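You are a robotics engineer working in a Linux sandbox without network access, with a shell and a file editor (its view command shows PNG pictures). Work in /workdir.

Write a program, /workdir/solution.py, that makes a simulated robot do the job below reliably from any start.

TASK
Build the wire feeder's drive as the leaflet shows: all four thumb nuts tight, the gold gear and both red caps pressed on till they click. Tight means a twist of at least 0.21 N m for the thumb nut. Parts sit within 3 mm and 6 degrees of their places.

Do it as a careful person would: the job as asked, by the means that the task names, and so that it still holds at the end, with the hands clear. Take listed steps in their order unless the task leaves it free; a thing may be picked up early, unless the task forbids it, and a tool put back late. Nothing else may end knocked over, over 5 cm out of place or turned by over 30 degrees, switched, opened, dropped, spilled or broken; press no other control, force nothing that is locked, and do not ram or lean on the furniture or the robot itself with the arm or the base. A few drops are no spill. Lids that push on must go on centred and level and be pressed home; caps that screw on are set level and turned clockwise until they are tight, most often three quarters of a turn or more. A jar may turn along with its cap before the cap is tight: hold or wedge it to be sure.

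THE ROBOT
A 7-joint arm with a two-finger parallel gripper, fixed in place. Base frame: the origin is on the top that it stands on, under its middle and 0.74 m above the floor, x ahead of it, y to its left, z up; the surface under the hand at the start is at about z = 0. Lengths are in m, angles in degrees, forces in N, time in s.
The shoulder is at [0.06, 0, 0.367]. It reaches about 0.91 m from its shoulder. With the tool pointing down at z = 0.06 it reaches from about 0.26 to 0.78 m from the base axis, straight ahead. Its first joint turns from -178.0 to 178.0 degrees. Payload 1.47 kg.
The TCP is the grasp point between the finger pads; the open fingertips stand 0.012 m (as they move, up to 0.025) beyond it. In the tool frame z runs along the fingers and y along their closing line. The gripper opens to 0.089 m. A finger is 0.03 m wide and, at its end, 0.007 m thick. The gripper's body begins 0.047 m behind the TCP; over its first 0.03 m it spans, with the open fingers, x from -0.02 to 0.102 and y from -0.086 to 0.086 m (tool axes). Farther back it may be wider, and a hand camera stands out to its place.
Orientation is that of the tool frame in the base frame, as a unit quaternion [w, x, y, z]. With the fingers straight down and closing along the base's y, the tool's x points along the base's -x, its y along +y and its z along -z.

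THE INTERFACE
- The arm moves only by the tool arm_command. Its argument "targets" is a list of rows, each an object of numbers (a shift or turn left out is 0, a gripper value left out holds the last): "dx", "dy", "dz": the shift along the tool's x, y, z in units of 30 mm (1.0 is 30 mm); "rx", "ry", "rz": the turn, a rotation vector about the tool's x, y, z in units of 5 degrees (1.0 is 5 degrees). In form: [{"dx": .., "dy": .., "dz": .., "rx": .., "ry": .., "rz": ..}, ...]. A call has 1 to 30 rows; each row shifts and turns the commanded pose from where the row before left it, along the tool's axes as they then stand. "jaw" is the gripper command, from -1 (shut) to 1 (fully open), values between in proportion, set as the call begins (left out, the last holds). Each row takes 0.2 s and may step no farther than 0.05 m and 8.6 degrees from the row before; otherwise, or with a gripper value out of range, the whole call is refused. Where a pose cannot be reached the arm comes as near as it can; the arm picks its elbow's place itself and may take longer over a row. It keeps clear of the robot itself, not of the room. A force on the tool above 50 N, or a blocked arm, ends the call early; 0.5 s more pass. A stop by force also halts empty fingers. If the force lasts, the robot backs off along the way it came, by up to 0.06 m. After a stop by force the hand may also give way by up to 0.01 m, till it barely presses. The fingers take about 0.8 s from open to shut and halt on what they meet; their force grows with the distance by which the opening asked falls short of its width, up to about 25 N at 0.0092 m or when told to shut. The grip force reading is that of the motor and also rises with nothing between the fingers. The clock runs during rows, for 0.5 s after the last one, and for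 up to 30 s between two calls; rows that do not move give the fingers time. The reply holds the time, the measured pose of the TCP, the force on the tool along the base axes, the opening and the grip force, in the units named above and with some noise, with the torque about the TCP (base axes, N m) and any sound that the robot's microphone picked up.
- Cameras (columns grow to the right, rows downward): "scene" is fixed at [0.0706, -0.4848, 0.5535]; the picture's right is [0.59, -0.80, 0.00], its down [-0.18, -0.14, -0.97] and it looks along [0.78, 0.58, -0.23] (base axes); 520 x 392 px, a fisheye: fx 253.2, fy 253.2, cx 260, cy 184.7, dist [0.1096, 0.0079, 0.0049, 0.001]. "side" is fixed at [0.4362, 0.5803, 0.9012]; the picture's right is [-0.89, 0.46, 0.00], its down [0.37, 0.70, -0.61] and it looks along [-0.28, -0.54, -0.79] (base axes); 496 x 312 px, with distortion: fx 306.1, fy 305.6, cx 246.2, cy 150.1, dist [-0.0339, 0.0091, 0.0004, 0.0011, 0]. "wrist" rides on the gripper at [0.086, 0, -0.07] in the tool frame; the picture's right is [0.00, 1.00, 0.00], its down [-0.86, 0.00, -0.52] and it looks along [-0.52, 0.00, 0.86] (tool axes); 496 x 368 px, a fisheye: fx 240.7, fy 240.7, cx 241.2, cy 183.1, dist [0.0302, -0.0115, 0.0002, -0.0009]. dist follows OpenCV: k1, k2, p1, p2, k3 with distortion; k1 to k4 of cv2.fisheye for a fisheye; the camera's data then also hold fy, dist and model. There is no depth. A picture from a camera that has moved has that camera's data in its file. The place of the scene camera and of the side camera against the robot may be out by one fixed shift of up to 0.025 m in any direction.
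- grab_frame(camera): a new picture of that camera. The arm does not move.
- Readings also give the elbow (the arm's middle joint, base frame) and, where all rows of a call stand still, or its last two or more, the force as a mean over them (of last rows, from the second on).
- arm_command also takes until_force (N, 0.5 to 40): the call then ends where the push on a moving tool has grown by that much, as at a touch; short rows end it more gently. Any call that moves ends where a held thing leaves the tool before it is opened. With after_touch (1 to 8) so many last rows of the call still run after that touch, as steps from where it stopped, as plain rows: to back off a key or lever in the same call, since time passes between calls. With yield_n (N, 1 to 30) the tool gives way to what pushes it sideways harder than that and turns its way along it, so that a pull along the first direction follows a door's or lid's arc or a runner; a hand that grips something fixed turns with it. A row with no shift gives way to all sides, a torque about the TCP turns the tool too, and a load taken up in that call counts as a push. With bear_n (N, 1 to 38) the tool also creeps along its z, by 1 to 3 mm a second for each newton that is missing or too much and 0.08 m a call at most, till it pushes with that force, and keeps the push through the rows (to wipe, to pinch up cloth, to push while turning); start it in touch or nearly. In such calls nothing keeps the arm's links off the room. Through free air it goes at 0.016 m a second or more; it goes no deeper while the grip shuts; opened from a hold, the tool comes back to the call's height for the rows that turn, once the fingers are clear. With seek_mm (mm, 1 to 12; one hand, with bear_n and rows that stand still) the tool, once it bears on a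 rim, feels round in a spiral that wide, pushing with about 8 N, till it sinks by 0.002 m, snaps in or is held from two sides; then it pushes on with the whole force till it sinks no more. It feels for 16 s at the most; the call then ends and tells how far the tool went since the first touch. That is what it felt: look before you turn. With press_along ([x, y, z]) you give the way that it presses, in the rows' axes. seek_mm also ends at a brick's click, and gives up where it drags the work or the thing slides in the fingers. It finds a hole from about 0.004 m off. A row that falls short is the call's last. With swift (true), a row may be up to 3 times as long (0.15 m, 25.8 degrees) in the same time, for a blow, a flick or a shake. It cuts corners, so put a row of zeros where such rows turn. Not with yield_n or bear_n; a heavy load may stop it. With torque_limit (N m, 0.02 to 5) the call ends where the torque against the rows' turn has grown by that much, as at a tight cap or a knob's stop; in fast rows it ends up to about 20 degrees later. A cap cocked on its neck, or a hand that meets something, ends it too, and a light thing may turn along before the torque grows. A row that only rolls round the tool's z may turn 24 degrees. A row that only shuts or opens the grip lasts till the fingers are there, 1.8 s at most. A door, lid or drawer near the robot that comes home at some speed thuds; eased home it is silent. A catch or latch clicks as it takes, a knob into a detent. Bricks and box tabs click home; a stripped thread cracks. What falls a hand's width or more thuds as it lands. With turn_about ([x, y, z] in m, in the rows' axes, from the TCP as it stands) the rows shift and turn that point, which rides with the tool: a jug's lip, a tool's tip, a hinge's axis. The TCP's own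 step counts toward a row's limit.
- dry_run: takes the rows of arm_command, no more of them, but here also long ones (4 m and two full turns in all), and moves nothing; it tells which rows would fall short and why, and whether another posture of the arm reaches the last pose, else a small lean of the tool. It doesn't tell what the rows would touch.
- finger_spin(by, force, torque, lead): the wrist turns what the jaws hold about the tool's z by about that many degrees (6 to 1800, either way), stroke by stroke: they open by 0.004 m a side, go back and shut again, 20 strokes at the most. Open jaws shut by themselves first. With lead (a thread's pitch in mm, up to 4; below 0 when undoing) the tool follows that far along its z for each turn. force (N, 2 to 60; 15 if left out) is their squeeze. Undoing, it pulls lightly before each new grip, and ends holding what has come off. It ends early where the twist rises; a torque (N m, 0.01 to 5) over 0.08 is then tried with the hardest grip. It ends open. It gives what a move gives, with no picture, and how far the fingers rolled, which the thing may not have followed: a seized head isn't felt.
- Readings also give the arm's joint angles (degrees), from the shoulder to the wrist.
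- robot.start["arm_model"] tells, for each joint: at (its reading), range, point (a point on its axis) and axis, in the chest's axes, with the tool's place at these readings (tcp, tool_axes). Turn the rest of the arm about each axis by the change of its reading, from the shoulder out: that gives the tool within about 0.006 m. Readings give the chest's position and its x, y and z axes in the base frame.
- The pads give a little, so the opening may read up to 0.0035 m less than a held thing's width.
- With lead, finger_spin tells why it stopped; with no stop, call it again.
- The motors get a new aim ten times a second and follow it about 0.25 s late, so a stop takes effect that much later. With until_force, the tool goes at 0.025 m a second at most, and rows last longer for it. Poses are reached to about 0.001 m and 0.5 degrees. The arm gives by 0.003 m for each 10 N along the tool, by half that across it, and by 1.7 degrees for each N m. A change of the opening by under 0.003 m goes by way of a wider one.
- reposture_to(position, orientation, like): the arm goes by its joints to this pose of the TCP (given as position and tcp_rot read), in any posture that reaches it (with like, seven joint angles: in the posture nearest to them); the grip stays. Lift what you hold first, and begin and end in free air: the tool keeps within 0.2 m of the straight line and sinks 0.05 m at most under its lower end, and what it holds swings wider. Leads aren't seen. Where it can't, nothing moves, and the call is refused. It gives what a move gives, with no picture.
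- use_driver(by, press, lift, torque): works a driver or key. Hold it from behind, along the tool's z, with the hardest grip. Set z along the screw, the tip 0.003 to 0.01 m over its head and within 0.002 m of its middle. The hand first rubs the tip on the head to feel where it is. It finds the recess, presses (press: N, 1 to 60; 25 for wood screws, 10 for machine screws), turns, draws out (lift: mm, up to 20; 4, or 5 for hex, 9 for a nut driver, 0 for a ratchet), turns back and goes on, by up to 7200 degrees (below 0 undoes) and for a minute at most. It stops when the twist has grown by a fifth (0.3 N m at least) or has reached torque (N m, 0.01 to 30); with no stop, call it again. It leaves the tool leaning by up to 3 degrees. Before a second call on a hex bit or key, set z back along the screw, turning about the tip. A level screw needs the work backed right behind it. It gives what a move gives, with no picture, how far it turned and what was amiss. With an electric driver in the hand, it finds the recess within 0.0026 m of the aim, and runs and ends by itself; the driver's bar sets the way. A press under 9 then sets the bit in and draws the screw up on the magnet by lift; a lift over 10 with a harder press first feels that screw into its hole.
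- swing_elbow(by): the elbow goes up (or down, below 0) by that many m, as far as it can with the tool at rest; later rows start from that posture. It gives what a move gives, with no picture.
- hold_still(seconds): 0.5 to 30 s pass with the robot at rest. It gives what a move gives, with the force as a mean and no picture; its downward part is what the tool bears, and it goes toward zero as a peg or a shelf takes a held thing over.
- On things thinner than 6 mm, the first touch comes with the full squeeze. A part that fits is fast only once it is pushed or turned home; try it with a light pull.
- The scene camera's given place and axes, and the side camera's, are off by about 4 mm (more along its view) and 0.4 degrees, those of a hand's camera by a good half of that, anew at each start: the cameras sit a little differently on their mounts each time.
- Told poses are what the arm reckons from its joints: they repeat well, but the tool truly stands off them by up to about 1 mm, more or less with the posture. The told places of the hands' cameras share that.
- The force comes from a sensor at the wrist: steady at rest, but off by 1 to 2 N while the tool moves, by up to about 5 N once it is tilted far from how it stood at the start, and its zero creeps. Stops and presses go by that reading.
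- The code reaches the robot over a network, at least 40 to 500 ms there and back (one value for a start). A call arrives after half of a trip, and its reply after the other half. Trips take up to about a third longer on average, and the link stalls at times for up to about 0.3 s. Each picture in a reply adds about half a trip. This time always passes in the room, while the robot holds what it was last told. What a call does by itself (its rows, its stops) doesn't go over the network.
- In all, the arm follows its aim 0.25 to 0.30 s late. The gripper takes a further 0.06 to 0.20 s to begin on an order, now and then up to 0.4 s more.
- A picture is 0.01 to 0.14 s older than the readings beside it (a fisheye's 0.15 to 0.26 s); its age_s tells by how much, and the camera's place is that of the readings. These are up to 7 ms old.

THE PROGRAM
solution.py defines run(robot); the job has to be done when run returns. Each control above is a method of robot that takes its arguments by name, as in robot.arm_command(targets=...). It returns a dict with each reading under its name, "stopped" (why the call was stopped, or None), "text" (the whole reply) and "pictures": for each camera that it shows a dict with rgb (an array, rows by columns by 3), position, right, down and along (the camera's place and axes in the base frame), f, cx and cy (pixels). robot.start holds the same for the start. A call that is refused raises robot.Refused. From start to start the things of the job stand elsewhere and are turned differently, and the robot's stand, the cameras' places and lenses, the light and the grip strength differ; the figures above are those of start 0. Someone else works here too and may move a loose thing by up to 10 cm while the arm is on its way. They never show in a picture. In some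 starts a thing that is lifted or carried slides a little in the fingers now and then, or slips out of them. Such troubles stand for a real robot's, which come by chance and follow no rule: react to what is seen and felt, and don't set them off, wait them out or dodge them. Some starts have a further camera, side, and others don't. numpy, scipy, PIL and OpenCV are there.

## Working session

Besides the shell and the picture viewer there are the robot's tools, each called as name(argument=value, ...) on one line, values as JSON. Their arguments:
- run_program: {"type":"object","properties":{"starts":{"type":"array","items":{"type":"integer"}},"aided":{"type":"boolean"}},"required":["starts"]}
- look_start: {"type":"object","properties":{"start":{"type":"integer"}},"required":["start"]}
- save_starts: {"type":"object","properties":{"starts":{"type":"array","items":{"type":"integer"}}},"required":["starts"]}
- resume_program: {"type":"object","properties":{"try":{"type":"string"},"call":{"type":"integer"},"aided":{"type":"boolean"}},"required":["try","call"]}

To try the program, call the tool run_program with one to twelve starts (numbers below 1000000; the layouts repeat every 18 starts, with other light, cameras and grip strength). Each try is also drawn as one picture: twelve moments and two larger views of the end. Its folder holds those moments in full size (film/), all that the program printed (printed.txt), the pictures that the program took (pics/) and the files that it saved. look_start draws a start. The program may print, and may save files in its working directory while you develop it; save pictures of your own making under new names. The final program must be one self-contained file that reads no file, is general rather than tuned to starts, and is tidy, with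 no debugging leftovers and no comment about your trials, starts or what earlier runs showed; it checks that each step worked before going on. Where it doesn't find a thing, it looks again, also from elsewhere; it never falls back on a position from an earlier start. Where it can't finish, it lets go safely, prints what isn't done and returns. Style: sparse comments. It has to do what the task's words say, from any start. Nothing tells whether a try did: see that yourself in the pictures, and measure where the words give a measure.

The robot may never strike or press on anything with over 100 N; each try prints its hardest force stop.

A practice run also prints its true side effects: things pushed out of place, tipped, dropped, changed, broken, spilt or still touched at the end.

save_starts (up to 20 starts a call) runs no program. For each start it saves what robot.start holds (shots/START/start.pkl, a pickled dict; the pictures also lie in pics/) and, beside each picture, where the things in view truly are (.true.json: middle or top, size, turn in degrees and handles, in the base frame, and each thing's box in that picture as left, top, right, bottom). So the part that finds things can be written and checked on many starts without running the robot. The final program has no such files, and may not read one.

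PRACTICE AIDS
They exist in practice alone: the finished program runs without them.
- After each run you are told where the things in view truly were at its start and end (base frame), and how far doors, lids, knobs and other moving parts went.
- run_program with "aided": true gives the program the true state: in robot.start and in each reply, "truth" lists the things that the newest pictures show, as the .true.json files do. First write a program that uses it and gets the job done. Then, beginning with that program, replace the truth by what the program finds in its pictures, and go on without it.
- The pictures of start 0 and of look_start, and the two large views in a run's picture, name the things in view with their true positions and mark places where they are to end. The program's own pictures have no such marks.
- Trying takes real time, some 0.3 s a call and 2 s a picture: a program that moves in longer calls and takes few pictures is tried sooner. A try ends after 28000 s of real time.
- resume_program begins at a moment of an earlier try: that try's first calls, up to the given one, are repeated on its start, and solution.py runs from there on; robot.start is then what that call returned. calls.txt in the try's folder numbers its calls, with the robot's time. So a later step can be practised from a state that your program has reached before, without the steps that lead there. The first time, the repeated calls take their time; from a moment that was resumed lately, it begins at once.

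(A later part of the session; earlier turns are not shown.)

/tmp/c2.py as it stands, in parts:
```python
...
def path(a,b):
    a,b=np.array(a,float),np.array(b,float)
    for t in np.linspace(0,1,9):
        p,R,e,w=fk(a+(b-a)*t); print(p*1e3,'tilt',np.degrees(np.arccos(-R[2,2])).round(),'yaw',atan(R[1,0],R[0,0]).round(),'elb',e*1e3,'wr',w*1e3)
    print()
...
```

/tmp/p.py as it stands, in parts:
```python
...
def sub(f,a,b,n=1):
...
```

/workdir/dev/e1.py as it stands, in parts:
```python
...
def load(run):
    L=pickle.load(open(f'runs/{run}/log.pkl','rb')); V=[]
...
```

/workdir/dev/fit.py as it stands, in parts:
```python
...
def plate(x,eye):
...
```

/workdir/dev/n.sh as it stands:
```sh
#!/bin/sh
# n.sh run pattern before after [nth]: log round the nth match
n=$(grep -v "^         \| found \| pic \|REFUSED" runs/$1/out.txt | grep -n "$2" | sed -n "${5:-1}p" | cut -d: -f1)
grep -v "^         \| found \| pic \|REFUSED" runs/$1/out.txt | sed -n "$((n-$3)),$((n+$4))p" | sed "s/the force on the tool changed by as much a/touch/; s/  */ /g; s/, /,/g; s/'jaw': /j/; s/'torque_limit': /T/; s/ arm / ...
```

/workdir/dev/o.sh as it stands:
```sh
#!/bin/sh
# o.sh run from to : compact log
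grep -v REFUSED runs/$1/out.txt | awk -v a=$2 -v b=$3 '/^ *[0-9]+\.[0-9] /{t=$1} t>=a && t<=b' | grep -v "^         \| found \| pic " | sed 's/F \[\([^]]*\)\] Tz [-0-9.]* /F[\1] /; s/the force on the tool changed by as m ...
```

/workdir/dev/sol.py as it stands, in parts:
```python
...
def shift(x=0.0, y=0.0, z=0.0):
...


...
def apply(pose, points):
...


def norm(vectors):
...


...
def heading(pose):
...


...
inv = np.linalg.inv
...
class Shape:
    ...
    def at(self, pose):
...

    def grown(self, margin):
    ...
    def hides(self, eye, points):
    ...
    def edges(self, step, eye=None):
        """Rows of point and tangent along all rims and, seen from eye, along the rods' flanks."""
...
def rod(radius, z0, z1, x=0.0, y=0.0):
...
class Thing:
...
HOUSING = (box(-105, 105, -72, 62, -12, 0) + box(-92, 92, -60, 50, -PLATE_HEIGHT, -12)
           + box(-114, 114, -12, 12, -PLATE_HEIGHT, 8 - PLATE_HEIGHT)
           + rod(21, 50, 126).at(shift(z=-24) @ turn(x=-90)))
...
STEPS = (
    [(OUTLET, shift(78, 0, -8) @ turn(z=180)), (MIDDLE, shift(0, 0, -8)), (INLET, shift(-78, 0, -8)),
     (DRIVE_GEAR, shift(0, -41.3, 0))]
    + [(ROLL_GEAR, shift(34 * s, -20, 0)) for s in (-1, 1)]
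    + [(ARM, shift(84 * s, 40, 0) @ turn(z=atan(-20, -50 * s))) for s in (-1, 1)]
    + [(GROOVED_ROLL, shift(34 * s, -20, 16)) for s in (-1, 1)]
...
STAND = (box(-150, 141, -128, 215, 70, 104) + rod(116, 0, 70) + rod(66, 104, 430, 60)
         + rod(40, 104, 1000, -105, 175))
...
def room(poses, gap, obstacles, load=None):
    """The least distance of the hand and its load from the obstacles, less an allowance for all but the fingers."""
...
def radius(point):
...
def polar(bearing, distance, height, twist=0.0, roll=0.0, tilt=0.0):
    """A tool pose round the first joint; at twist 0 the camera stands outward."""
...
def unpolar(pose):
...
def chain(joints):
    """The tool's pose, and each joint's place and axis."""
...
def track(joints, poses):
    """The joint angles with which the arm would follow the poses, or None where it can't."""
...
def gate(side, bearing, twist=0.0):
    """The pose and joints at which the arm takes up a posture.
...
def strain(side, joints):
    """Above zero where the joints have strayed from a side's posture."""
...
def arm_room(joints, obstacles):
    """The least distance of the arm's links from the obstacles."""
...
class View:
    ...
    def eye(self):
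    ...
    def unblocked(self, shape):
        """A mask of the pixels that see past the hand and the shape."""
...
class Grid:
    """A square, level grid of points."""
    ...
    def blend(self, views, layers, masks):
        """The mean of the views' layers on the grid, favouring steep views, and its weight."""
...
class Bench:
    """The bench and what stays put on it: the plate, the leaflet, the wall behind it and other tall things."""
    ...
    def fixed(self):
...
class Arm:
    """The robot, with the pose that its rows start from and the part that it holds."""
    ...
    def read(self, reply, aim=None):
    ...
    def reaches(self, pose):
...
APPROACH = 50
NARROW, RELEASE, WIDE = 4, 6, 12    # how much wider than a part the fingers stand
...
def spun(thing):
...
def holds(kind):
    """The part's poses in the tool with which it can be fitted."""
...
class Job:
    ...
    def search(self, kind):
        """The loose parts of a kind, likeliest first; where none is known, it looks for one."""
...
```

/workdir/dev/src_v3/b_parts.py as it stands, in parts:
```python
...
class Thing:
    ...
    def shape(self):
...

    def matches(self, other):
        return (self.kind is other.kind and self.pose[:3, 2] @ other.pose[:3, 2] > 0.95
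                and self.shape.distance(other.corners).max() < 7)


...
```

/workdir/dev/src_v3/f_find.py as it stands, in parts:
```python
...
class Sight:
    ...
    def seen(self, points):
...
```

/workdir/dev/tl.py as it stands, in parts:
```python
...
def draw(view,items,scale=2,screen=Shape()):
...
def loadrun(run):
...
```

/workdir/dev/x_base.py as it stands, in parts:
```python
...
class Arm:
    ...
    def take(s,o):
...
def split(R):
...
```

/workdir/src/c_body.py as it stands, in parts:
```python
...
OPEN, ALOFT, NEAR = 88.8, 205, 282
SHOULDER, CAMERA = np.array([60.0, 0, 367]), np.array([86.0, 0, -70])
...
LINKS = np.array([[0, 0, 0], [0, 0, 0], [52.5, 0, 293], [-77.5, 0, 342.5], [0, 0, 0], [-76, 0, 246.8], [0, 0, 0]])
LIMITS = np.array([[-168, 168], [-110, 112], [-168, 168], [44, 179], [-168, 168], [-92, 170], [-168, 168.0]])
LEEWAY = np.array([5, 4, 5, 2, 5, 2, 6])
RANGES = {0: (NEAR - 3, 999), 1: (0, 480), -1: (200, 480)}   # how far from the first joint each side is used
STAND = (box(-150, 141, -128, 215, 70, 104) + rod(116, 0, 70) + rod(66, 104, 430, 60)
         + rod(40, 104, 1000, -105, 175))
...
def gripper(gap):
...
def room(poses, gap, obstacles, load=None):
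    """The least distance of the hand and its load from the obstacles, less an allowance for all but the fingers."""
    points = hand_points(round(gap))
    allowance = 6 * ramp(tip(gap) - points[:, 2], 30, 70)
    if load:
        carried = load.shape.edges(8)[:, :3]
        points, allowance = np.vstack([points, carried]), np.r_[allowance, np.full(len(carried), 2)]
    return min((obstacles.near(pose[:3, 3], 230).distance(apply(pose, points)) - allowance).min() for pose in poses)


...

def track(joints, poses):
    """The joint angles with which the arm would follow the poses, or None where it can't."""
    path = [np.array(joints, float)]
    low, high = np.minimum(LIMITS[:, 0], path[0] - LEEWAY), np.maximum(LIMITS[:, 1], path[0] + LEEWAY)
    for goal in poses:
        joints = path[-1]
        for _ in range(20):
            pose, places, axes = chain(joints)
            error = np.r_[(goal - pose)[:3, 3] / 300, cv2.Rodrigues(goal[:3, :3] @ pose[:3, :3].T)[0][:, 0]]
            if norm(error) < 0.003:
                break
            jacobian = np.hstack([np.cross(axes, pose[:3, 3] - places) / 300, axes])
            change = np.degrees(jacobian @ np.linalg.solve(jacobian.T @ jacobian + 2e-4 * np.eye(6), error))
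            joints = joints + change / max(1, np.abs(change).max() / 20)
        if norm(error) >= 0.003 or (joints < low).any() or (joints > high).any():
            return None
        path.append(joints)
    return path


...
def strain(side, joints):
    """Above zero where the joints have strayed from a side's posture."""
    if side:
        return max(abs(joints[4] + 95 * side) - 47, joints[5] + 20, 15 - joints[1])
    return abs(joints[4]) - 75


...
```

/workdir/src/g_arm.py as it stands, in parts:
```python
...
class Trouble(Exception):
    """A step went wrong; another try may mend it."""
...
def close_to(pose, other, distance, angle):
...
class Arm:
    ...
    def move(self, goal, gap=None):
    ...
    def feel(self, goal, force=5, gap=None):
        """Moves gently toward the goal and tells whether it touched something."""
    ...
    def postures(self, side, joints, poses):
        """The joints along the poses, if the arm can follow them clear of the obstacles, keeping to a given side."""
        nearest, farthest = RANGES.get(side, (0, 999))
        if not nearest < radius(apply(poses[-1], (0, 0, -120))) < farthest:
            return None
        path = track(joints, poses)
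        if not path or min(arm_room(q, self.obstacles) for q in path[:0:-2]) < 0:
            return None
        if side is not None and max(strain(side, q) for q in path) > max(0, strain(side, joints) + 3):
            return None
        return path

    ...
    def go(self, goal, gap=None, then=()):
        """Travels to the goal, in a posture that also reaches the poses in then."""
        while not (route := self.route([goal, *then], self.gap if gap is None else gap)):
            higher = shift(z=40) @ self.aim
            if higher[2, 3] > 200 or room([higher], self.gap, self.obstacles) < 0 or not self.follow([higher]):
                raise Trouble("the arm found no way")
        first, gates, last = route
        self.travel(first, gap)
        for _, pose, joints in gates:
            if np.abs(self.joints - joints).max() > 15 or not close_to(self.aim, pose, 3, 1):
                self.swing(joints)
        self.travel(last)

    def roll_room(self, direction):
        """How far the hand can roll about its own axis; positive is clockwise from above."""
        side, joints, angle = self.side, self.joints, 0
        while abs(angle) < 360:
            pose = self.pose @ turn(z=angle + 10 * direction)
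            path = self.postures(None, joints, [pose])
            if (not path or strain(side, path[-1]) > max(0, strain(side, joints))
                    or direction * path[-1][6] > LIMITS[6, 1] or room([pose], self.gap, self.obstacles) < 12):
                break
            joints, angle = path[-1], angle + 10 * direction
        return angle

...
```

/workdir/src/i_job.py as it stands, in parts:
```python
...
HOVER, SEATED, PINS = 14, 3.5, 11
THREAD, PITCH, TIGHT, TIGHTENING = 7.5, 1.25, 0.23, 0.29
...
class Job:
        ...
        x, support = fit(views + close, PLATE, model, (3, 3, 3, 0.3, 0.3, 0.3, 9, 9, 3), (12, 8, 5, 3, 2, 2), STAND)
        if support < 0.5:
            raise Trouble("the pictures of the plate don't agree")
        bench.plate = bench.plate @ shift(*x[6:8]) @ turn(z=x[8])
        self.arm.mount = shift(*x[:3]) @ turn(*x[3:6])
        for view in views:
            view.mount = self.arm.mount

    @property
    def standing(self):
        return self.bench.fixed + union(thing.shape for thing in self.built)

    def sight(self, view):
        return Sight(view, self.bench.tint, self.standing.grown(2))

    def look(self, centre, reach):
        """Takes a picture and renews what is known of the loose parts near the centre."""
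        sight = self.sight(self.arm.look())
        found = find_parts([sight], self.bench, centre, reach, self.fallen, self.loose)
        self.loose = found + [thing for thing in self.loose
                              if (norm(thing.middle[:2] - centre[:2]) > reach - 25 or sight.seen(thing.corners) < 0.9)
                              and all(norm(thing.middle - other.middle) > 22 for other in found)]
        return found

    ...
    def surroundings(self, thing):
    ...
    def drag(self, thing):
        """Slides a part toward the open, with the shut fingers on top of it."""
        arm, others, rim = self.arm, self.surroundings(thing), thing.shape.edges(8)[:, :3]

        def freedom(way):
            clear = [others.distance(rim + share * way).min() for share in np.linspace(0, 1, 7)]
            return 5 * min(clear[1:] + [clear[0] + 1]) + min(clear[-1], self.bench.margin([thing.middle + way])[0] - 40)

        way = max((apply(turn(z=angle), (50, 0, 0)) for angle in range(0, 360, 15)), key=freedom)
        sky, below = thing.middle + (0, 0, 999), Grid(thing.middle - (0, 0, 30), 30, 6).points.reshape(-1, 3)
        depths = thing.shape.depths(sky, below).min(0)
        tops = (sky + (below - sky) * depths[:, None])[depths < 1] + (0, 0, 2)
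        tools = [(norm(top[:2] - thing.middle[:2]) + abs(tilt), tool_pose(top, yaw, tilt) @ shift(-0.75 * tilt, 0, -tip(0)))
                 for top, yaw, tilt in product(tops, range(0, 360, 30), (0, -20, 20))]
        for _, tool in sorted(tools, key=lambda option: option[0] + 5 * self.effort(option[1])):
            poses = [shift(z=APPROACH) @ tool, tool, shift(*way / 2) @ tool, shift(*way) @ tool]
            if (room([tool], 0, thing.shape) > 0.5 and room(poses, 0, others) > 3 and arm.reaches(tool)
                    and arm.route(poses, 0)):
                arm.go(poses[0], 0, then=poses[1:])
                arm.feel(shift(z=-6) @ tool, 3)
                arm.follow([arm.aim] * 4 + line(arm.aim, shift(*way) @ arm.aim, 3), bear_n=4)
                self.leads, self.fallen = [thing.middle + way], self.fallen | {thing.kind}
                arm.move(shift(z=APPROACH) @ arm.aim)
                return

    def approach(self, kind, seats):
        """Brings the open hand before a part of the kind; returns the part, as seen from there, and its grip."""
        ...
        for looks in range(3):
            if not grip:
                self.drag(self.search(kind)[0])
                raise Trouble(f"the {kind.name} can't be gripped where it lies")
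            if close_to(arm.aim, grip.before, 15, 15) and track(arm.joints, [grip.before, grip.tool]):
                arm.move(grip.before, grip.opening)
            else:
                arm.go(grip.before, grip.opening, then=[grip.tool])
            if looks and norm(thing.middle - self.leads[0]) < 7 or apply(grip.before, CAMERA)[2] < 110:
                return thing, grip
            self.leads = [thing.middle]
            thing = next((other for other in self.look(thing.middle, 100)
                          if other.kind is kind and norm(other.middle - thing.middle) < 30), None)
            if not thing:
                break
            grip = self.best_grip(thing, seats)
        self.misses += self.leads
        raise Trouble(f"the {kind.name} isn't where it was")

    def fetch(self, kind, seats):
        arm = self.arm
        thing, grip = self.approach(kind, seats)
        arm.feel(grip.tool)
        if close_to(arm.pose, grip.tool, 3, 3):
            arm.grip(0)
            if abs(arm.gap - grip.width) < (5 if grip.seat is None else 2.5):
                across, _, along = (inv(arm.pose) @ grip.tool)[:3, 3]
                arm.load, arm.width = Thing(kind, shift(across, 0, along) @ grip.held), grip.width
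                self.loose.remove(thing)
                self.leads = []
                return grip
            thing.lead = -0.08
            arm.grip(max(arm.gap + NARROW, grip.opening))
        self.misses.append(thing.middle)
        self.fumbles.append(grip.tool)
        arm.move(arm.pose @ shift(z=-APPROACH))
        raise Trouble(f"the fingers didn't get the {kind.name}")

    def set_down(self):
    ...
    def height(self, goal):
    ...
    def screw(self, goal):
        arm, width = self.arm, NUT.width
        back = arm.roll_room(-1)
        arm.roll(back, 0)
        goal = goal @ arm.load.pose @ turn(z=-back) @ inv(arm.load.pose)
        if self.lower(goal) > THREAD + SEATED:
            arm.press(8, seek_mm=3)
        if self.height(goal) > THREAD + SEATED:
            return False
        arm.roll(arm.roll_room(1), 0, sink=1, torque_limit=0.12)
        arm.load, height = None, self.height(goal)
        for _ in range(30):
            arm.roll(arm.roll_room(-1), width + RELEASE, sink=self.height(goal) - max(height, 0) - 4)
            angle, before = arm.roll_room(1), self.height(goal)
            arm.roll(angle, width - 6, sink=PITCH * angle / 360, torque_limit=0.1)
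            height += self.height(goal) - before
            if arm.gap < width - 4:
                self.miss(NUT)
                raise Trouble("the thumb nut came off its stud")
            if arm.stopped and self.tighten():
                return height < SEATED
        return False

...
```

```bash
cd /workdir && dev/n.sh 028_start98 "step 11" 0 21 | tail -14 | cut -c1-140; echo; dev/o.sh 028_start104 675 700 | cut -c1-150; echo ...;  dev/o.sh 028_start104 790 808 | cut -c1-170
```

```text
 649.4 #334 rep 0 rz0 [390. -0.4 254.6] F [-0.6,-0.1,0.0] Tz 0.0 gap 28.4/21.8 [-66,61,102,129,120,-81,-76] 
 651.9 #335 7 rz34 [ 225.9 -112.7 130.3] F [-0.6,-0.1,-0.1] Tz -0.01 gap 28.4/21.7 [-113,32,97,161,122,-38,-69] 
 653.0 load [-0. 0.1]
 653.0 goal [ 226.6 -112. 102.1] plate shift [0.08,0.35,0.15]
 655.7 #338 9 rz-110 {j-1.0} [ 226.7 -112. 130.2] F [-0.4,-0.2,0.1] Tz 0.0 gap 28.4/21.2 [-113,32,97,161,122,-39,-175] SHORT
 656.5 #339 4 rz-4 {'until_force': 5} [ 226.9 -112.1 130.5] F [-0.2,-0.2,-0.4] Tz -0.01 gap 28.4/22.6 [-113,32,97,161,122,-39,-175] SHORT
 656.5 touch at 28.4
 659.5 #340 3 rz0 {'bear_n': 8,'seek_mm': 3} [ 226.7 -112.4 115. ] F [-0.4,-0.2,-0.1] Tz 0.0 gap 28.4/22.1 [-107,27,90,161,122,-33,-175] row
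 660.3 #341 3 rz0 {'until_force': 15} [ 226.7 -112.4 115. ] F [-0.1,0.0,-0.1] Tz 0.0 gap 28.4/21.6 [-107,27,90,161,122,-33,-175] row 1: the 
 661.3 #342 1 rz0 {j-0.21} [ 226.6 -112.4 114.9] F [-0.1,-0.3,0.0] Tz -0.01 gap 35.6/0.0 [-107,27,90,161,122,-33,-175] 
 662.3 #343 2 rz0 [ 225.7 -112.3 165.1] F [-0.1,-0.2,-0.3] Tz -0.02 gap 35.6/0.1 [-120,43,107,160,123,-51,-175] 
 662.3 ===== step 12 thumb nut 0.1s [([-14.0,301.0,90.0,-41.0],-10.0)]
 662.3 grip 0.1s thumb nut [ 27.3 -309. 8.5] yaw -0 lean 0 sc 0.74+0.06 ([-96.0,311.0,28.0,-44.0,-0.0,0.0],-9.9,'')
 667.9 #344 24 rz171 {j-0.08} [ 26.9 -308.8 77.9] F [-0.3,-0.4,-0.1] Tz -0.01 gap 41.8/0.0 [-134,34,50,136,126,-32,-80] 

 675.2 #393 arm 3 rz0 {'bear_n': 8,'seek_mm': 3} [ 228.3 -110.7 109.5] F[3.4,3.3,-5.2] gap 28.4/28.0 [-104,26,87,161,122,-31,-174] row 3: the arm was 
 677.2 #394 arm 7 rz60 {'torque_limit': 0.12,'jaw': -1.0} [ 228.2 -111.4 109. ] F[1.6,-1.7,0.5] gap 28.4/28.6 [-100,18,81,158,134,-25,-128] 
 679.5 #395 arm 7 rz-60 {'jaw': -0.21} [ 228.6 -111.1 113.8] F[-0.1,0.1,-0.6] gap 35.3/0.0 [-105,24,88,160,126,-30,-176] SHORT
 681.7 #396 arm 6 rz40 {'torque_limit': 0.1,'jaw': -0.48} [ 228.5 -111.4 113.5] F[0.0,-0.1,-0.6] gap 28.4/16.6 [-104,20,84,159,133,-27,-144] 
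 683.9 #397 arm 6 rz-30 {'jaw': -0.21} [ 228.9 -110.8 112.6] F[0.0,0.4,-0.2] gap 34.7/0.0 [-104,24,87,160,126,-30,-166] 
 686.3 #398 arm 6 rz40 {'torque_limit': 0.1,'jaw': -0.48} [ 228.8 -111.8 112.5] F[0.8,-3.8,-0.4] gap 28.4/16.0 [-101,18,82,158,136,-26,-137] 
 688.9 #399 arm 6 rz-40 {'jaw': -0.21} [ 228.2 -110.5 112.2] F[-0.2,0.0,-0.6] gap 34.7/0.0 [-105,23,87,160,126,-29,-166] 
 691.0 #400 arm 6 rz40 {'torque_limit': 0.1,'jaw': -0.48} [ 228.7 -111.6 112.2] F[0.1,-1.0,0.1] gap 28.1/13.9 [-100,18,80,158,137,-25,-138] 
 693.0 #401 arm 6 rz-40 {'jaw': -0.21} [ 228.8 -110.5 113.3] F[0.1,0.7,-0.5] gap 35.3/0.1 [-105,23,87,160,128,-29,-168] 
 695.2 #402 arm 6 rz40 {'torque_limit': 0.1,'jaw': -0.48} [ 228.8 -112. 113.2] F[1.4,-2.9,-0.3] gap 28.4/15.8 [-101,17,81,158,137,-25,-138] 
 697.3 #403 arm 6 rz-40 {'jaw': -0.21} [ 229.3 -110.9 112.5] F[0.4,-0.1,-0.4] gap 34.3/0.1 [-105,24,87,160,126,-30,-166] 
 699.4 #404 arm 6 rz40 {'torque_limit': 0.1,'jaw': -0.48} [ 229.1 -111.7 112.2] F[1.6,-2.7,-0.5] gap 28.4/16.4 [-101,18,81,158,136,-25,-137] 
...
 790.1 #447 arm 6 rz-40 {'jaw': -0.21} [ 229.2 -111.1 109.6] F[-0.2,0.1,-0.2] gap 34.7/0.0 [-103,24,85,160,125,-29,-165] 
 792.6 #448 arm 7 rz50 {'torque_limit': 0.1,'jaw': -0.48} [ 228.7 -111.7 109.4] F[-0.3,-4.6,-0.2] gap 28.1/16.9 [-97,16,77,158,138,-24,-129] 
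 795.2 #449 arm 7 rz-60 {'jaw': -0.21} [ 228.6 -110.6 109.4] F[0.0,0.4,-0.5] gap 35.6/0.1 [-102,23,85,160,126,-28,-176] 
 797.1 #450 arm 6 rz40 {'torque_limit': 0.1,'jaw': -0.48} [ 228.8 -111.6 109.4] F[-0.4,-0.5,-0.4] gap 28.1/16.1 [-100,19,80,158,134,-25,-144] 
 799.2 #451 arm 6 rz-30 {'jaw': -0.21} [ 228.7 -110.5 108.9] F[-0.3,0.0,-0.4] gap 35.3/0.1 [-103,23,85,160,126,-28,-165] 
 801.4 #452 arm 6 rz40 {'torque_limit': 0.1,'jaw': -0.48} [ 229. -111.6 108.7] F[0.8,-2.6,-0.5] gap 28.1/16.1 [-98,18,78,158,135,-25,-136] 
 803.5 #453 arm 7 rz-50 {'jaw': -0.21} [ 229.5 -110.8 108.5] F[0.0,0.3,-0.4] gap 35.3/0.0 [-102,23,85,160,125,-28,-175] 
 805.5 #454 arm 6 rz40 {'torque_limit': 0.1,'jaw': -0.48} [ 229.2 -111.3 108.5] F[0.7,-0.7,-0.4] gap 28.4/15.8 [-99,19,80,159,132,-26,-143] 
 806.7 #455 arm 1 rz0 {'jaw': -0.21} [ 228.5 -111.1 109.1] F[-0.2,0.2,-0.4] gap 34.7/0.0 [-100,19,81,159,133,-26,-143] 
 807.6 #456 arm 2 rz0 [ 228.6 -111.3 159.3] F[-0.3,0.3,-0.5] gap 34.7/0.0 [-125,26,107,157,138,-38,-149] 
 807.6 ===== step 12 thumb nut 0.0s [([-14.0,301.0,90.0,-41.0],-10.0)]
 807.6 grip 0.0s thumb nut [473.4 67.2 8.5] yaw -0 lean 0 sc 0.78+0.10 ([9.0,419.0,28.0,-39.0,-0.0,0.0],-10.0,'')
```

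```bash
cd /workdir && cat > dev/k1.py <<'E'
from tl import *
import re
def sv(q):
    pose,places,axes=chain(q); J=np.hstack([np.cross(axes,pose[:3,3]-places)/300,axes]); return np.linalg.svd(J)[1][-1]
R=[]
for f in glob.glob('runs/0[12][05689]_*/out.txt'):
    prev=None
    for l in open(f):
        m=re.search(r'#\d+ (arm|rep).*\[([-\d. ]+)\] F \[(.*?)\] Tz.*\[([-\d, ]+)\]',l)
        if not m: continue
        cur=np.array(m[2].split(),float),np.array(m[3].split(','),float),np.array(m[4].split(','),float),float(l.split()[0])
        if 'seek_mm' in l and prev: R.append((sv(prev[2]),np.hypot(*prev[2][[1,5]]),radius(prev[0]),norm((cur[0]-prev[0])[:2]),norm(cur[1]),np.abs(cur[2]-prev[2]).max(),cur[3]-prev[3]))
        prev=cur
R=np.array(sorted(R)); print(len(R)); 
print('sv hyp r lateral F dq dt')
for g in np.array_split(R,12): print(g[:,0].min().round(2),g[:,0].max().round(2),'mean',g.mean(0)[1:].round(1),'max',g.max(0)[3:].round(1))
for z in (28,90,140,205):
    s,q=gate(0,0); o=[]
    for r in range(280,520,30):
        p=track(q,[polar(*w) for w in np.linspace(unpolar(s),(0,r,z,0,0,0),6)])[-1]; o.append('%d:%.0f/%.0f/%.2f'%(r,p[1],p[5],sv(p)))
    print(z,*o)
E
python3 dev/k1.py
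```

```text
221
sv hyp r lateral F dq dt
0.05 0.13 mean [ 23.1 245.6   3.    6.5   9.5  11.3] max [ 9.1 20.2 31.  17.4]
0.14 0.16 mean [ 27.  253.    2.    4.    5.5   9.6] max [ 4.   9.4 15.  17.5]
0.16 0.18 mean [ 32.5 235.9   2.1   5.8   4.3  13. ] max [ 3.8 15.  21.  18.5]
0.18 0.2 mean [ 29.5 272.5   2.3   4.8   3.   12.6] max [ 4.5  9.3  9.  17.8]
0.21 0.22 mean [ 43.2 252.2   1.3   1.8   4.3   6.1] max [ 4.   8.1 13.  17.4]
0.22 0.24 mean [ 42.7 268.5   1.3   3.1   4.8   8.3] max [ 3.7 11.  10.  19.6]
0.24 0.26 mean [ 50.4 272.6   1.1   1.5   4.2   6.2] max [ 2.8 10.3 10.  20.7]
0.26 0.29 mean [ 55.8 298.7   1.1   3.2   3.2   8.3] max [ 2.8 12.3  8.  19.6]
0.3 0.31 mean [ 67.5 274.3   2.3   5.7   2.   13. ] max [ 3.9 14.6  5.  17.8]
0.32 0.34 mean [ 69.  323.5   1.7   2.8   2.5   9.2] max [ 3.5  9.6  6.  17.3]
0.34 0.36 mean [ 65.  385.9   1.4   2.1   2.8   8.3] max [ 3.4  7.1 11.  18.3]
0.36 0.42 mean [ 58.2 474.2   1.3   1.8   2.    5.3] max [ 3.5  8.6  4.  17.9]
28 280:21/-4/0.20 310:22/-1/0.22 340:24/3/0.24 370:26/7/0.26 400:29/10/0.29 430:32/14/0.32 460:34/17/0.36 490:37/21/0.39
90 280:2/11/0.14 310:6/13/0.17 340:9/15/0.21 370:13/17/0.24 400:17/20/0.28 430:20/23/0.32 460:24/25/0.35 490:28/28/0.39
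140 280:-12/25/0.32 310:-7/25/0.30 340:-1/26/0.29 370:3/27/0.30 400:8/29/0.32 430:12/31/0.35 460:17/33/0.38 490:21/35/0.41
205 280:-26/42/0.48 310:-19/41/0.46 340:-13/40/0.43 370:-7/40/0.42 400:-2/40/0.41 430:3/42/0.42 460:8/43/0.44 490:13/45/0.43
```

```bash
cd /workdir && grep "plate\|TROUBLE" runs/028_start93/out.txt | head -3; cat > dev/b1.py <<'E'
from tl import *
L,V=loadrun(sys.argv[1]); V=V[:9]
for v in V: v.mount=np.eye(4)
b=Bench(V); print(b.plate[:3,3],heading(b.plate),b.plate_support,b.leaflet[:3,3],heading(b.leaflet),b.leaflet_support,len(b.tall.solids))
g=Grid((260,0,0),900,2.5)
im,_=g.blend(V,[v.smooth for v in V],[v.unblocked(STAND) for v in V]); im=np.ascontiguousarray(np.uint8(im[...,::-1]))
for C in b.fixed.corners: cv2.polylines(im,[cv2.convexHull(np.int32((C[:,:2]-g.corner)/g.cell))],True,(0,0,255),1)
cv2.imwrite('/tmp/a.png',im)
E
python3 dev/b1.py 028_start93
```

```text
  62.4 plate [263.1  40.6  46. ] -134.95 mount [ 0.1 -1.1 -1.5] [-0.14, 0.03, 0.26]
  62.4 TROUBLE the outlet guide's place is out of reach
  62.4 TROUBLE the outlet guide's place is out of reach
[263.12  40.8   46.  ] -134.69192749098744 0.8331092441108242 [ 458.73 -106.58    0.  ] -138.90862961065184 0.5640542101589476 7
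```

View /tmp/a.png

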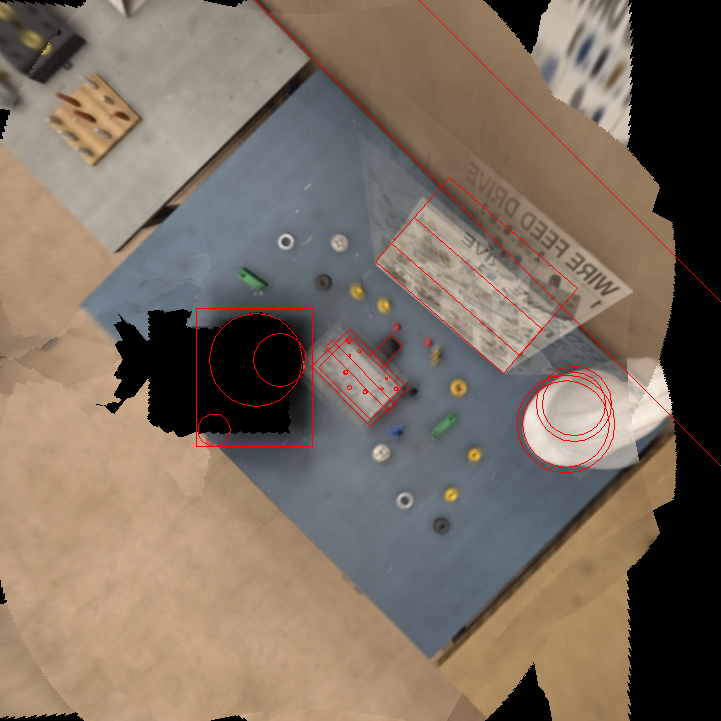

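```bash
cd /workdir && cat > /tmp/a.py <<'E'
import sys; sys.path[:0]=['/workdir/dev']
from tl import *
L,V=loadrun('028_start93'); P=L['plate']
class R: start=dict(tcp_rot=[0,0,1,0],position=[.3,0,.3],finger_gap=.08,wrist_torque=[0,0,0]); start['joint angles']=[0]*7
arm=Arm(R)
for kind,place in STEPS[:4]:
  for held in holds(kind):
    for pose in spun(Thing(kind,P@place))[::9 if not kind.period else 1]:
        tool=pose@inv(held); o=[]
        for side in (1,-1):
            end=unpolar(tool); s,q=gate(side,end[0]); p=track(q,[polar(*w) for w in np.linspace(unpolar(s),end,6)])
            o.append(p and (p[-1].round(),round(max(strain(side,q) for q in p)),round(min(arm_room(q,STAND) for q in p))))
        print(kind.name,unpolar(tool)[:4].round(),round(room([tool,shift(z=80)@tool],kind.width+6,STAND),1),arm.reaches(tool),o[0])
E
python3 /tmp/a.py; grep -h "step 0" runs/0*start{57,75}/out.txt; dev/n.sh 025_start75 "touch at" 4 0
```

```text
outlet guide [ -6. 149.  85.  51.] 15.9 False (array([ 66.,  38., -90., 177., -94., -38.,  25.]), -18, -1)
outlet guide [  -6.  149.   85. -129.] 15.9 False None
middle guide [  11.  207.   85. -146.] 36.7 True None
middle guide [ 11. 207.  85.  34.] 63.3 True (array([ 79.,  50., -81., 164., -95., -50.,  54.]), -23, 56)
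inlet guide [  20.  275.   85. -155.] 85.0 True None
inlet guide [ 20. 275.  85.  25.] 115.8 True (array([ 82.,  59., -77., 149., -97., -57.,  74.]), -23, 64)
drive gear [  22.  187.   85. -157.] 4.4 False None
drive gear [ 22. 187.  85. -67.] 38.2 True (array([ 94.,  71., -82., 169., -86., -70., 151.]), -23, 47)
drive gear [ 22. 187.  85.  23.] 38.2 True (array([ 91.,  51., -83., 169., -92., -51.,  61.]), -23, 40)
drive gear [ 22. 187.  85. 113.] 37.9 True (array([  80.,   21.,  -76.,  165., -115.,  -22.,  -14.]), -2, 41)
  71.1 ===== step 0 outlet guide 0.0s [([-6.0, 150.0, 85.0, 51.0], -9.5)]
 109.7 ===== step 0 outlet guide 0.0s [([-6.0, 150.0, 85.0, 51.0], -9.5)]
 139.7 ===== step 0 outlet guide 0.0s [([-6.0, 150.0, 85.0, 51.0], -9.5)]
 169.3 ===== step 0 outlet guide 0.0s [([-6.0, 150.0, 85.0, 51.0], -9.5)]
 200.6 ===== step 0 outlet guide 0.0s [([-6.0, 150.0, 85.0, 51.0], -9.5)]
 231.0 ===== step 0 outlet guide 0.0s [([-6.0, 150.0, 85.0, 51.0], -9.5)]
 246.9 ===== step 0 outlet guide 0.0s [([-6.0, 150.0, 85.0, 51.0], -9.5)]
 261.0 ===== step 0 outlet guide 0.0s [([-6.0, 150.0, 85.0, 51.0], -9.5)]
 276.5 ===== step 0 outlet guide 0.0s [([-6.0, 150.0, 85.0, 51.0], -9.5)]
 291.7 ===== step 0 outlet guide 0.0s [([-6.0, 150.0, 85.0, 51.0], -9.5)]
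  65.2 ===== step 0 outlet guide 0.0s [([-6.0, 151.0, 85.0, 51.0], -9.5)]
 101.1 #59 8 rz-0 [209.3 -15.7 106.2] F [0.1,0.3,-0.7] Tz -0.02 gap 14.1/28.1 [73,42,-99,175,-104,-44,34] 
 102.3 load [0. 0.]
 102.3 goal [209.2 -15.7 84. ] plate shift [-0.52,0.05,-0.33]
 104.7 #62 4 rz0 {'until_force': 5} [208.7 -15.3 84.2] F [-0.7,0.4,0.9] Tz 0.0 gap 14.1/27.9 [66,37,-90,177,-94,-37,26] row 4: touch 
 104.7 touch at 0.2
```

```bash
cd /workdir && n=$(grep -n "isn't where" runs/028_start97/out.txt | head -1 | cut -d: -f1); sed -n "$((n-9)),$((n))p" runs/028_start97/out.txt | sed 's/  */ /g' | cut -c1-150; cat > /tmp/a.py <<'E'
import sys; sys.path[:0]=['/workdir/dev']
from tl import *
import re
L,V=loadrun('028_start97'); t=open('runs/028_start97/out.txt').read()
I=[int(re.findall(r'pic (\d+)',p)[-1]) for p in t.split("isn't where")[:-1]]; print(I)
ims=[draw(V[i],[(HOUSING,L['plate'],(0,0,255))],1) for i in (I[0],I[3],I[6])]
cv2.imwrite('/tmp/a.png',np.hstack(ims))
E
python3 /tmp/a.py
```

```text
 323.4 touch at 0.3
 323.4 seated [ 0.3 -0.5 0.3]
 324.7 #168 arm 1 rz0 {'jaw': -0.37} [236.7 81.7 88.8] F [0.1, 0.0, -0.3] Tz 0.02 gap 27.7/0.0 [96, 63, -84, 167, -90, -62, 130] 
 326.0 #169 arm 2 rz0 [236.3 82.1 138.9] F [0.1, 0.0, -0.5] Tz 0.0 gap 27.7/0.1 [102, 65, -98, 166, -104, -68, 138] 
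 326.0 ===== step 6 pressure arm 0.0s [([40.0, 307.0, 75.0, -151.0], -8.3), ([40.0, 307.0, 75.0, 29.0], -9.9)]
 326.0 grip 0.2s pressure arm [395.5 130.4 19. ] yaw 115 lean 0 sc 0.67+0.02 ([26.0, 361.0, 43.0, 53.0, -0.0, -0.0], 3.6, 'slanted')
 330.2 #170 arm 15 rz-99 {'jaw': -0.5} [384.2 160.7 92.8] F [-0.3, -0.4, -0.3] Tz 0.0 gap 21.5/0.0 [78, 60, -71, 127, -107, -59, 62] 
 331.6 #172 pic 26
 331.6 found 0.3s
 331.6 TROUBLE the pressure arm isn't where it was
[26, 30, 32, 61, 63, 65, 95, 97, 99, 128, 130]
```

View /tmp/a.png

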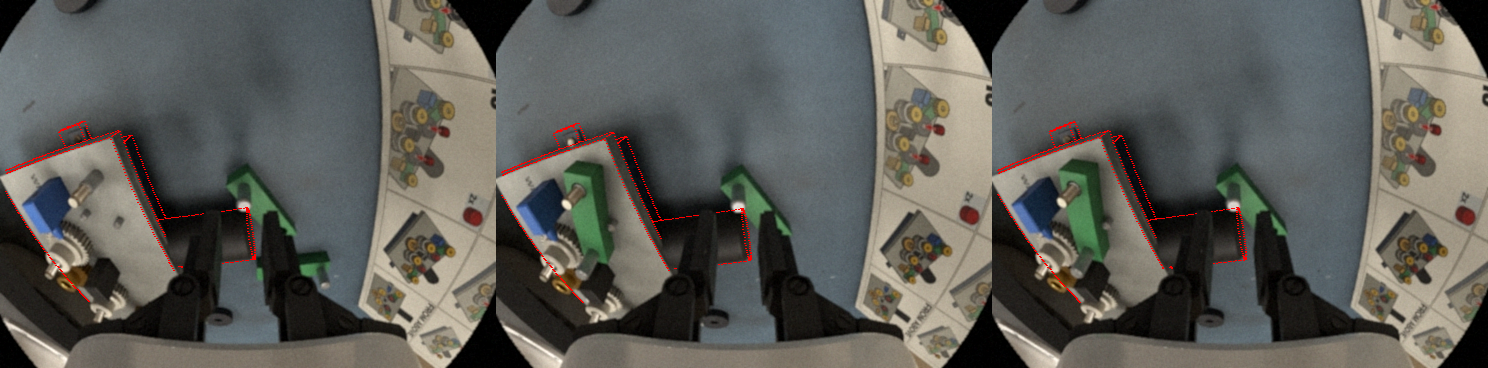

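```bash
cd /workdir && (dev/n.sh 028_start98 "arm slipped" 5 0; dev/n.sh 028_start105 "arm slipped" 5 0; dev/n.sh 028_start99 "slipped" 6 0; dev/n.sh 028_start105 "get the red" 6 0) | sed 's/F \[.*Tz [-0-9.]* //' | cut -c1-150; grep -h "slanted" runs/028_start{98,105}/out.txt | grep arm | cut -c1-140
```

```text
 357.4 grip 0.0s pressure [398.4 17.7 19. ] yaw 82 lean 0 sc 0.73+0.10 ([-1.0,335.0,29.0,-97.0,0.0,0.0],-8.7,'')
 358.9 #196 1 rz-0 {j-0.28} [395.2 -3.9 78.9] gap 31.7/0.0 [-53,55,69,134,105,-52,-13] 
 361.5 #197 5 rz-0 {'until_force': 5} [395.3 -3.5 28.7] gap 31.7/0.0 [-48,59,60,133,96,-49,-8] 
 362.7 #198 1 rz0 {j-1.0} [395.3 -3.5 28.6] gap 20.2/22.1 [-48,59,60,133,96,-49,-8] 
 366.3 #199 20 rz-121 [367.1 -51.4 137.4] gap 0.0/18.1 [-73,63,86,140,106,-68,-100] row 15: the held thing left the tool; the command thud 
 366.3 TROUBLE the pressure slipped out of the fingers
 326.6 grip 0.0s pressure [139.9 379.5 19. ] yaw 132 lean 0 sc 0.77+0.10 ([75.0,375.0,29.0,56.0,-0.0,-0.0],-8.7,'')
 328.8 #174 1 rz-0 {j-0.28} [154.2 362.9 78.7] gap 32.4/0.0 [72,16,3,148,-3,16,-54] 
 331.7 #175 5 rz-0 {'until_force': 5} [154.3 363.1 28.6] gap 32.4/0.2 [73,27,2,146,-5,7,-53] 
 333.2 #176 1 rz0 {j-1.0} [154.3 363.2 28.8] gap 20.0/22.1 [73,27,1,146,-5,7,-52] 
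 336.5 #177 25 rz154 [213.9 346.8 89.3] gap 0.0/17.9 [73,14,-6,148,6,18,-12] row 12: the held thing left the tool; the command 
 336.5 TROUBLE the pressure slipped out of the fingers
 109.8 #68 7 rz-14 {j-0.41} [333.9 -29.7 96.7] gap 26.2/0.0 [57,56,-79,148,-101,-56,36] 
 110.9 grip 0.0s middle guide [333.5 -30.6 19.8] yaw 65 lean 0 sc 0.69+0.10 ([-6.0,275.0,47.0,71.0,-0.0,-0.0],-9.2,'')
 112.1 #71 1 rz-5 {j-0.41} [334.3 -31.4 96.7] gap 26.2/0.0 [56,56,-79,148,-101,-56,30] 
 114.7 #72 5 rz0 {'until_force': 5} [333.8 -31.1 47. ] gap 26.2/0.0 [49,58,-68,148,-91,-52,23] 
 115.8 #73 1 rz0 {j-1.0} [333.8 -31.1 47. ] gap 14.1/26.9 [49,58,-68,148,-91,-52,23] 
 118.3 #74 9 rz20 [ 228.6 -138.1 107.4] gap 13.4/0.0 [30,44,-86,160,-106,-46,13] 
 119.4 TROUBLE the middle guide slipped out of the fingers
1021.2 grip 0.0s red cap [634.5 372.9 7.7] yaw 0 lean 0 sc 0.85+0.10 ([33.0,685.0,28.0,-3.0,-0.0,0.0],-9.9,'')
1023.5 #424 1 rz0 {j-0.32} [633.7 373.2 78.2] gap 30.4/0.1 [32,62,1,63,-1,55,4] 
1026.4 #425 5 rz0 {'until_force': 5} [633.8 372.8 28.1] gap 30.4/0.1 [32,68,1,60,-2,52,4] 
1028.0 #426 1 rz0 {j-1.0} [633.9 372.8 28.1] gap 0.0/15.7 [32,68,1,60,-1,51,3] 
1029.5 #427 1 rz0 {j-0.32} [633.9 372.8 28. ] gap 30.0/0.0 [32,68,1,60,-1,51,3] 
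1031.0 #428 2 rz-0 [633.5 372.6 78. ] gap 30.0/0.0 [32,62,2,64,-1,54,3] 
1031.0 TROUBLE the fingers didn't get the red cap
 328.4 grip 0.3s pressure arm [ 159.9 -175.1   19. ] yaw -51 lean 0 sc 0.67+0.10 ([-60.0, 231.0, 43.0, -63.0, -0.0, 0.0], 3.8, 'slanted')
 335.6 grip 0.3s pressure arm [ 160.4 -175.4   19. ] yaw -51 lean 0 sc 0.73+0.10 ([-60.0, 232.0, 43.0, -63.0, -0.0, 0.0], 3.8, 'slanted')
 368.6 grip 0.4s pressure arm [364.1 -20.8  19. ] yaw 133 lean 0 sc 0.67+0.03 ([-0.0, 285.0, 43.0, 43.0, -0.0, -0.0], 4.0, 'slanted')
 373.6 grip 0.4s pressure arm [364.3 -20.8  19. ] yaw 134 lean 0 sc 0.69+0.10 ([-0.0, 285.0, 43.0, 44.0, -0.0, -0.0], 4.0, 'slanted')
 287.4 grip 0.4s pressure arm [160.5 213.5  19. ] yaw 119 lean 0 sc 0.78+0.07 ([70.0, 254.0, 47.0, -5.0, 4.0, 40.0], 12.6, 'slanted')
 363.5 grip 2.5s pressure arm [713.7 412.9  19. ] yaw -43 lean 0 sc 0.68+0.01 ([32.0, 764.0, 32.0, -75.0, 4.0, -15.0], 8.7, 'slanted')
 371.0 grip 2.4s pressure arm [714.  412.8  19. ] yaw -44 lean 0 sc 0.78+0.10 ([32.0, 764.0, 32.0, -76.0, 4.0, -16.0], 8.7, 'slanted')
```

```bash
cd /workdir && cat > /tmp/e.py <<'E'
exec(open('/tmp/p.py').read())
sub('c_body.py','rod(66, 104, 430, 60)','rod(60, 104, 430, 60)')
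sub('c_body.py','[44, 179]','[44, 180]')
sub('c_body.py','LEEWAY = np.array([5, 4, 5, 2, 5, 2, 6])','LEEWAY = np.array([5, 4, 5, 1, 5, 2, 6])')
sub('c_body.py','''def track(joints, poses):''','''def jacobian(pose, places, axes):
    return np.hstack([np.cross(axes, pose[:3, 3] - places) / 300, axes])


def agility(joints):
    """Near zero where axes line up, so that the tool can't be steered finely."""
    return np.linalg.svd(jacobian(*chain(joints)), compute_uv=False)[-1]


def track(joints, poses):''')
sub('c_body.py','''            jacobian = np.hstack([np.cross(axes, pose[:3, 3] - places) / 300, axes])
            change = np.degrees(jacobian @ np.linalg.solve(jacobian.T @ jacobian + 2e-4 * np.eye(6), error))''','''            slopes = jacobian(pose, places, axes)
            change = np.degrees(slopes @ np.linalg.solve(slopes.T @ slopes + 2e-4 * np.eye(6), error))''')
sub('c_body.py','joints[5] + 20, 15 - joints[1])','joints[5] + 20, 15 - joints[1], joints[3] - 172 - 13 * side)')
sub('c_body.py','RANGES = {0: (NEAR - 3, 999), 1: (0, 480), -1: (200, 480)}','RANGES = {0: (NEAR - 3, 999), 1: (0, 480), -1: (0, 480)}')
sub('g_arm.py','''        if side is not None and max(strain''','''        if side == 0 and agility(path[-1]) < 0.19:
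            return None
        if side is not None and max(strain''')
sub('g_arm.py','''        while abs(angle) < 360:
''','''        while direction * (self.joints[6] + angle) < LIMITS[6, 1] - 5:
''')
sub('g_arm.py','''                    or direction * path[-1][6] > LIMITS[6, 1] or room(''','''                    or room(''')
sub('b_parts.py','''    def matches(self''','''    @property
    def rim(self):
        return apply(self.pose, self.kind.shape.edges(8)[:, :3])

    def matches(self''')
sub('c_body.py','''        carried = load.shape.edges(8)[:, :3]
        points, allowance = np.vstack([points, carried]), np.r_[allowance, np.full(len(carried), 2)]''','''        points, allowance = np.vstack([points, load.rim]), np.r_[allowance, np.full(len(load.rim), 2)]''')
sub('f_find.py','sight.seen(thing.corners)','sight.seen(thing.rim)')
sub('i_job.py','sight.seen(thing.corners)','sight.seen(thing.rim)')
sub('i_job.py','self.surroundings(thing), thing.shape.edges(8)[:, :3]','self.surroundings(thing), thing.rim')
sub('i_job.py','''            if looks and norm(thing.middle - self.leads[0]) < 7 or apply(grip.before, CAMERA)[2] < 110:
''','''            eye = apply(arm.pose, CAMERA)
            hidden = (gripper(arm.gap).at(arm.pose) + self.standing).grown(3).hides(eye, thing.rim).mean()
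            if looks and norm(thing.middle - self.leads[0]) < 7 or eye[2] < 110 or hidden > 0.4:
''')
sub('i_job.py','''    def fetch(self, kind, seats):
        arm = self.arm
        thing, grip = self.approach(kind, seats)
        arm.feel(grip.tool)
        if close_to(arm.pose, grip.tool, 3, 3):
            arm.grip(0)
            if abs(arm.gap - grip.width) < (5 if grip.seat is None else 2.5):
                across, _, along = (inv(arm.pose) @ grip.tool)[:3, 3]
                arm.load, arm.width = Thing(kind, shift(across, 0, along) @ grip.held), grip.width
                self.loose.remove(thing)
                self.leads = []
                return grip
            thing.lead = -0.08
            arm.grip(max(arm.gap + NARROW, grip.opening))
        self.misses.append(thing.middle)
        self.fumbles.append(grip.tool)
        arm.move(arm.pose @ shift(z=-APPROACH))
        raise Trouble(f"the fingers didn't get the {kind.name}")
''','''    def take(self, kind, grip):
        """Moves in and shuts the fingers; backs out if they don't find the part's width."""
        arm = self.arm
        arm.feel(grip.tool)
        if close_to(arm.pose, grip.tool, 3, 3):
            arm.grip(0)
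            if abs(arm.gap - grip.width) < (5 if grip.seat is None else 2.5):
                across, _, along = (inv(arm.pose) @ grip.tool)[:3, 3]
                arm.load, arm.width = Thing(kind, shift(across, 0, along) @ grip.held), grip.width
                return True
            arm.grip(max(arm.gap + NARROW, grip.opening))
        self.fumbles.append(grip.tool)
        arm.move(arm.pose @ shift(z=-APPROACH))
        return False

    def fetch(self, kind, seats):
        thing, grip = self.approach(kind, seats)
        if not self.take(kind, grip):
            thing.lead = -0.08
            self.misses.append(thing.middle)
            raise Trouble(f"the fingers didn't get the {kind.name}")
        self.loose.remove(thing)
        self.leads = []
        return grip

    def clear_seat(self, kind, seat):
        """Feels for a part that fell onto its own seat, and lifts it off."""
        grip = replace(seat, opening=seat.width + RELEASE)
        self.arm.go(grip.before, grip.opening, then=[grip.tool])
        return self.take(kind, grip) and not self.arm.feel(shift(z=kind.travel + HOVER) @ grip.tool, 15)
''')
sub('i_job.py','''        for _ in range(30):
''','''        for _ in range(40):
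''')
sub('i_job.py','''        if self.height(goal) > THREAD + SEATED:
            return False''','''        if abs(self.height(goal) - THREAD) > SEATED:
            return False''')
E
python3 /tmp/e.py && ./build.sh && time OPENBLAS_NUM_THREADS=1 python3 dev/mock.py | grep -v slanted
```

```text
layout 0 sim 553 cpu 11 repostures 52 strokes [220, 190, 330, 330]
   go [-47. 317. 167. -10.  -0.  -0.] [-112.   64.   91.  138.  109.  -72. -100.] -> [-17. 207. 107. -73.  -0.   0.] load outlet guide room 152 70
   Trying again: the arm found no way.
   go [-32. 383. 167.  -0.  -0.  -0.] [ -88.   67.   86.  121.  108.  -76. -118.] -> [-17. 207. 107. -73.  -0.   0.] load outlet guide room 94 70
   go [-32. 383. 167.  -0.  -0.  -0.] [ -88.   66.   86.  121.  109.  -75. -118.] -> [-17. 207. 107. -73.  -0.   0.] load outlet guide room 94 70
   FAILED outlet guide
layout 1 sim 519 cpu 5 repostures 55 strokes [330, 330, 340, 340]
layout 2 sim 530 cpu 6 repostures 56 strokes [330, 330, 330, 330]
layout 3 sim 449 cpu 6 repostures 37 strokes [330, 220, 330, 230]
   middle guide r=343 [394.  78.  20.] NO GRIP
layout 4 sim 576 cpu 5 repostures 71 strokes [250, 330, 290, 330]
layout 5 sim 426 cpu 14 repostures 25 strokes [330, 340, 340, 330]
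layout 6 sim 563 cpu 13 repostures 48 strokes [340, 330, 340, 330]
layout 7 sim 579 cpu 6 repostures 70 strokes [280, 230, 330]
   (none known) thumb nut
layout 8 sim 444 cpu 5 repostures 38 strokes [310, 280, 240, 260]
layout 9 sim 380 cpu 4 repostures 26 strokes [270, 240, 330, 320]
layout 10 sim 496 cpu 7 repostures 46 strokes [330, 320, 320, 330]
layout 11 sim 441 cpu 6 repostures 33 strokes [330, 330, 330, 320]
layout 12 sim 404 cpu 6 repostures 26 strokes [330, 330, 340, 330]
layout 13 sim 537 cpu 8 repostures 55 strokes [330, 330, 330, 330]
layout 14 sim 392 cpu 5 repostures 25 strokes [320, 270, 290, 310]
layout 15 sim 443 cpu 20 repostures 24 strokes [340, 300, 330, 330]
layout 16 sim 565 cpu 12 repostures 60 strokes [270, 260, 210, 330]
   go [-69. 446. 167.  71.  -0.  -0.] [-46.  12. -23. 133.   8.  36. -77.] -> [ -33.  224.  107. -102.    0.    0.] load outlet guide room 99 63
   Trying again: the arm found no way.
   go [-70. 411. 167.   0.  -0.  -0.] [-23.   8. -46. 141.  10.  35.  -7.] -> [ -33.  224.  107. -102.    0.    0.] load outlet guide room 165 63
   go [-70. 411. 167.   0.  -0.  -0.] [-14.   9. -55. 140.  13.  35. -10.] -> [ -33.  224.  107. -102.    0.    0.] load outlet guide room 165 63
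   FAILED outlet guide
layout 17 sim 491 cpu 10 repostures 42 strokes [330, 330, 240, 330]
   pressure roll r=346 [362. 168.   6.] NO GRIP
   Trying again: the pressure roll can't be gripped where it lies.
   FAILED pressure roll
real	1m21.891s
user	2m30.269s
sys	0m0.614s
```

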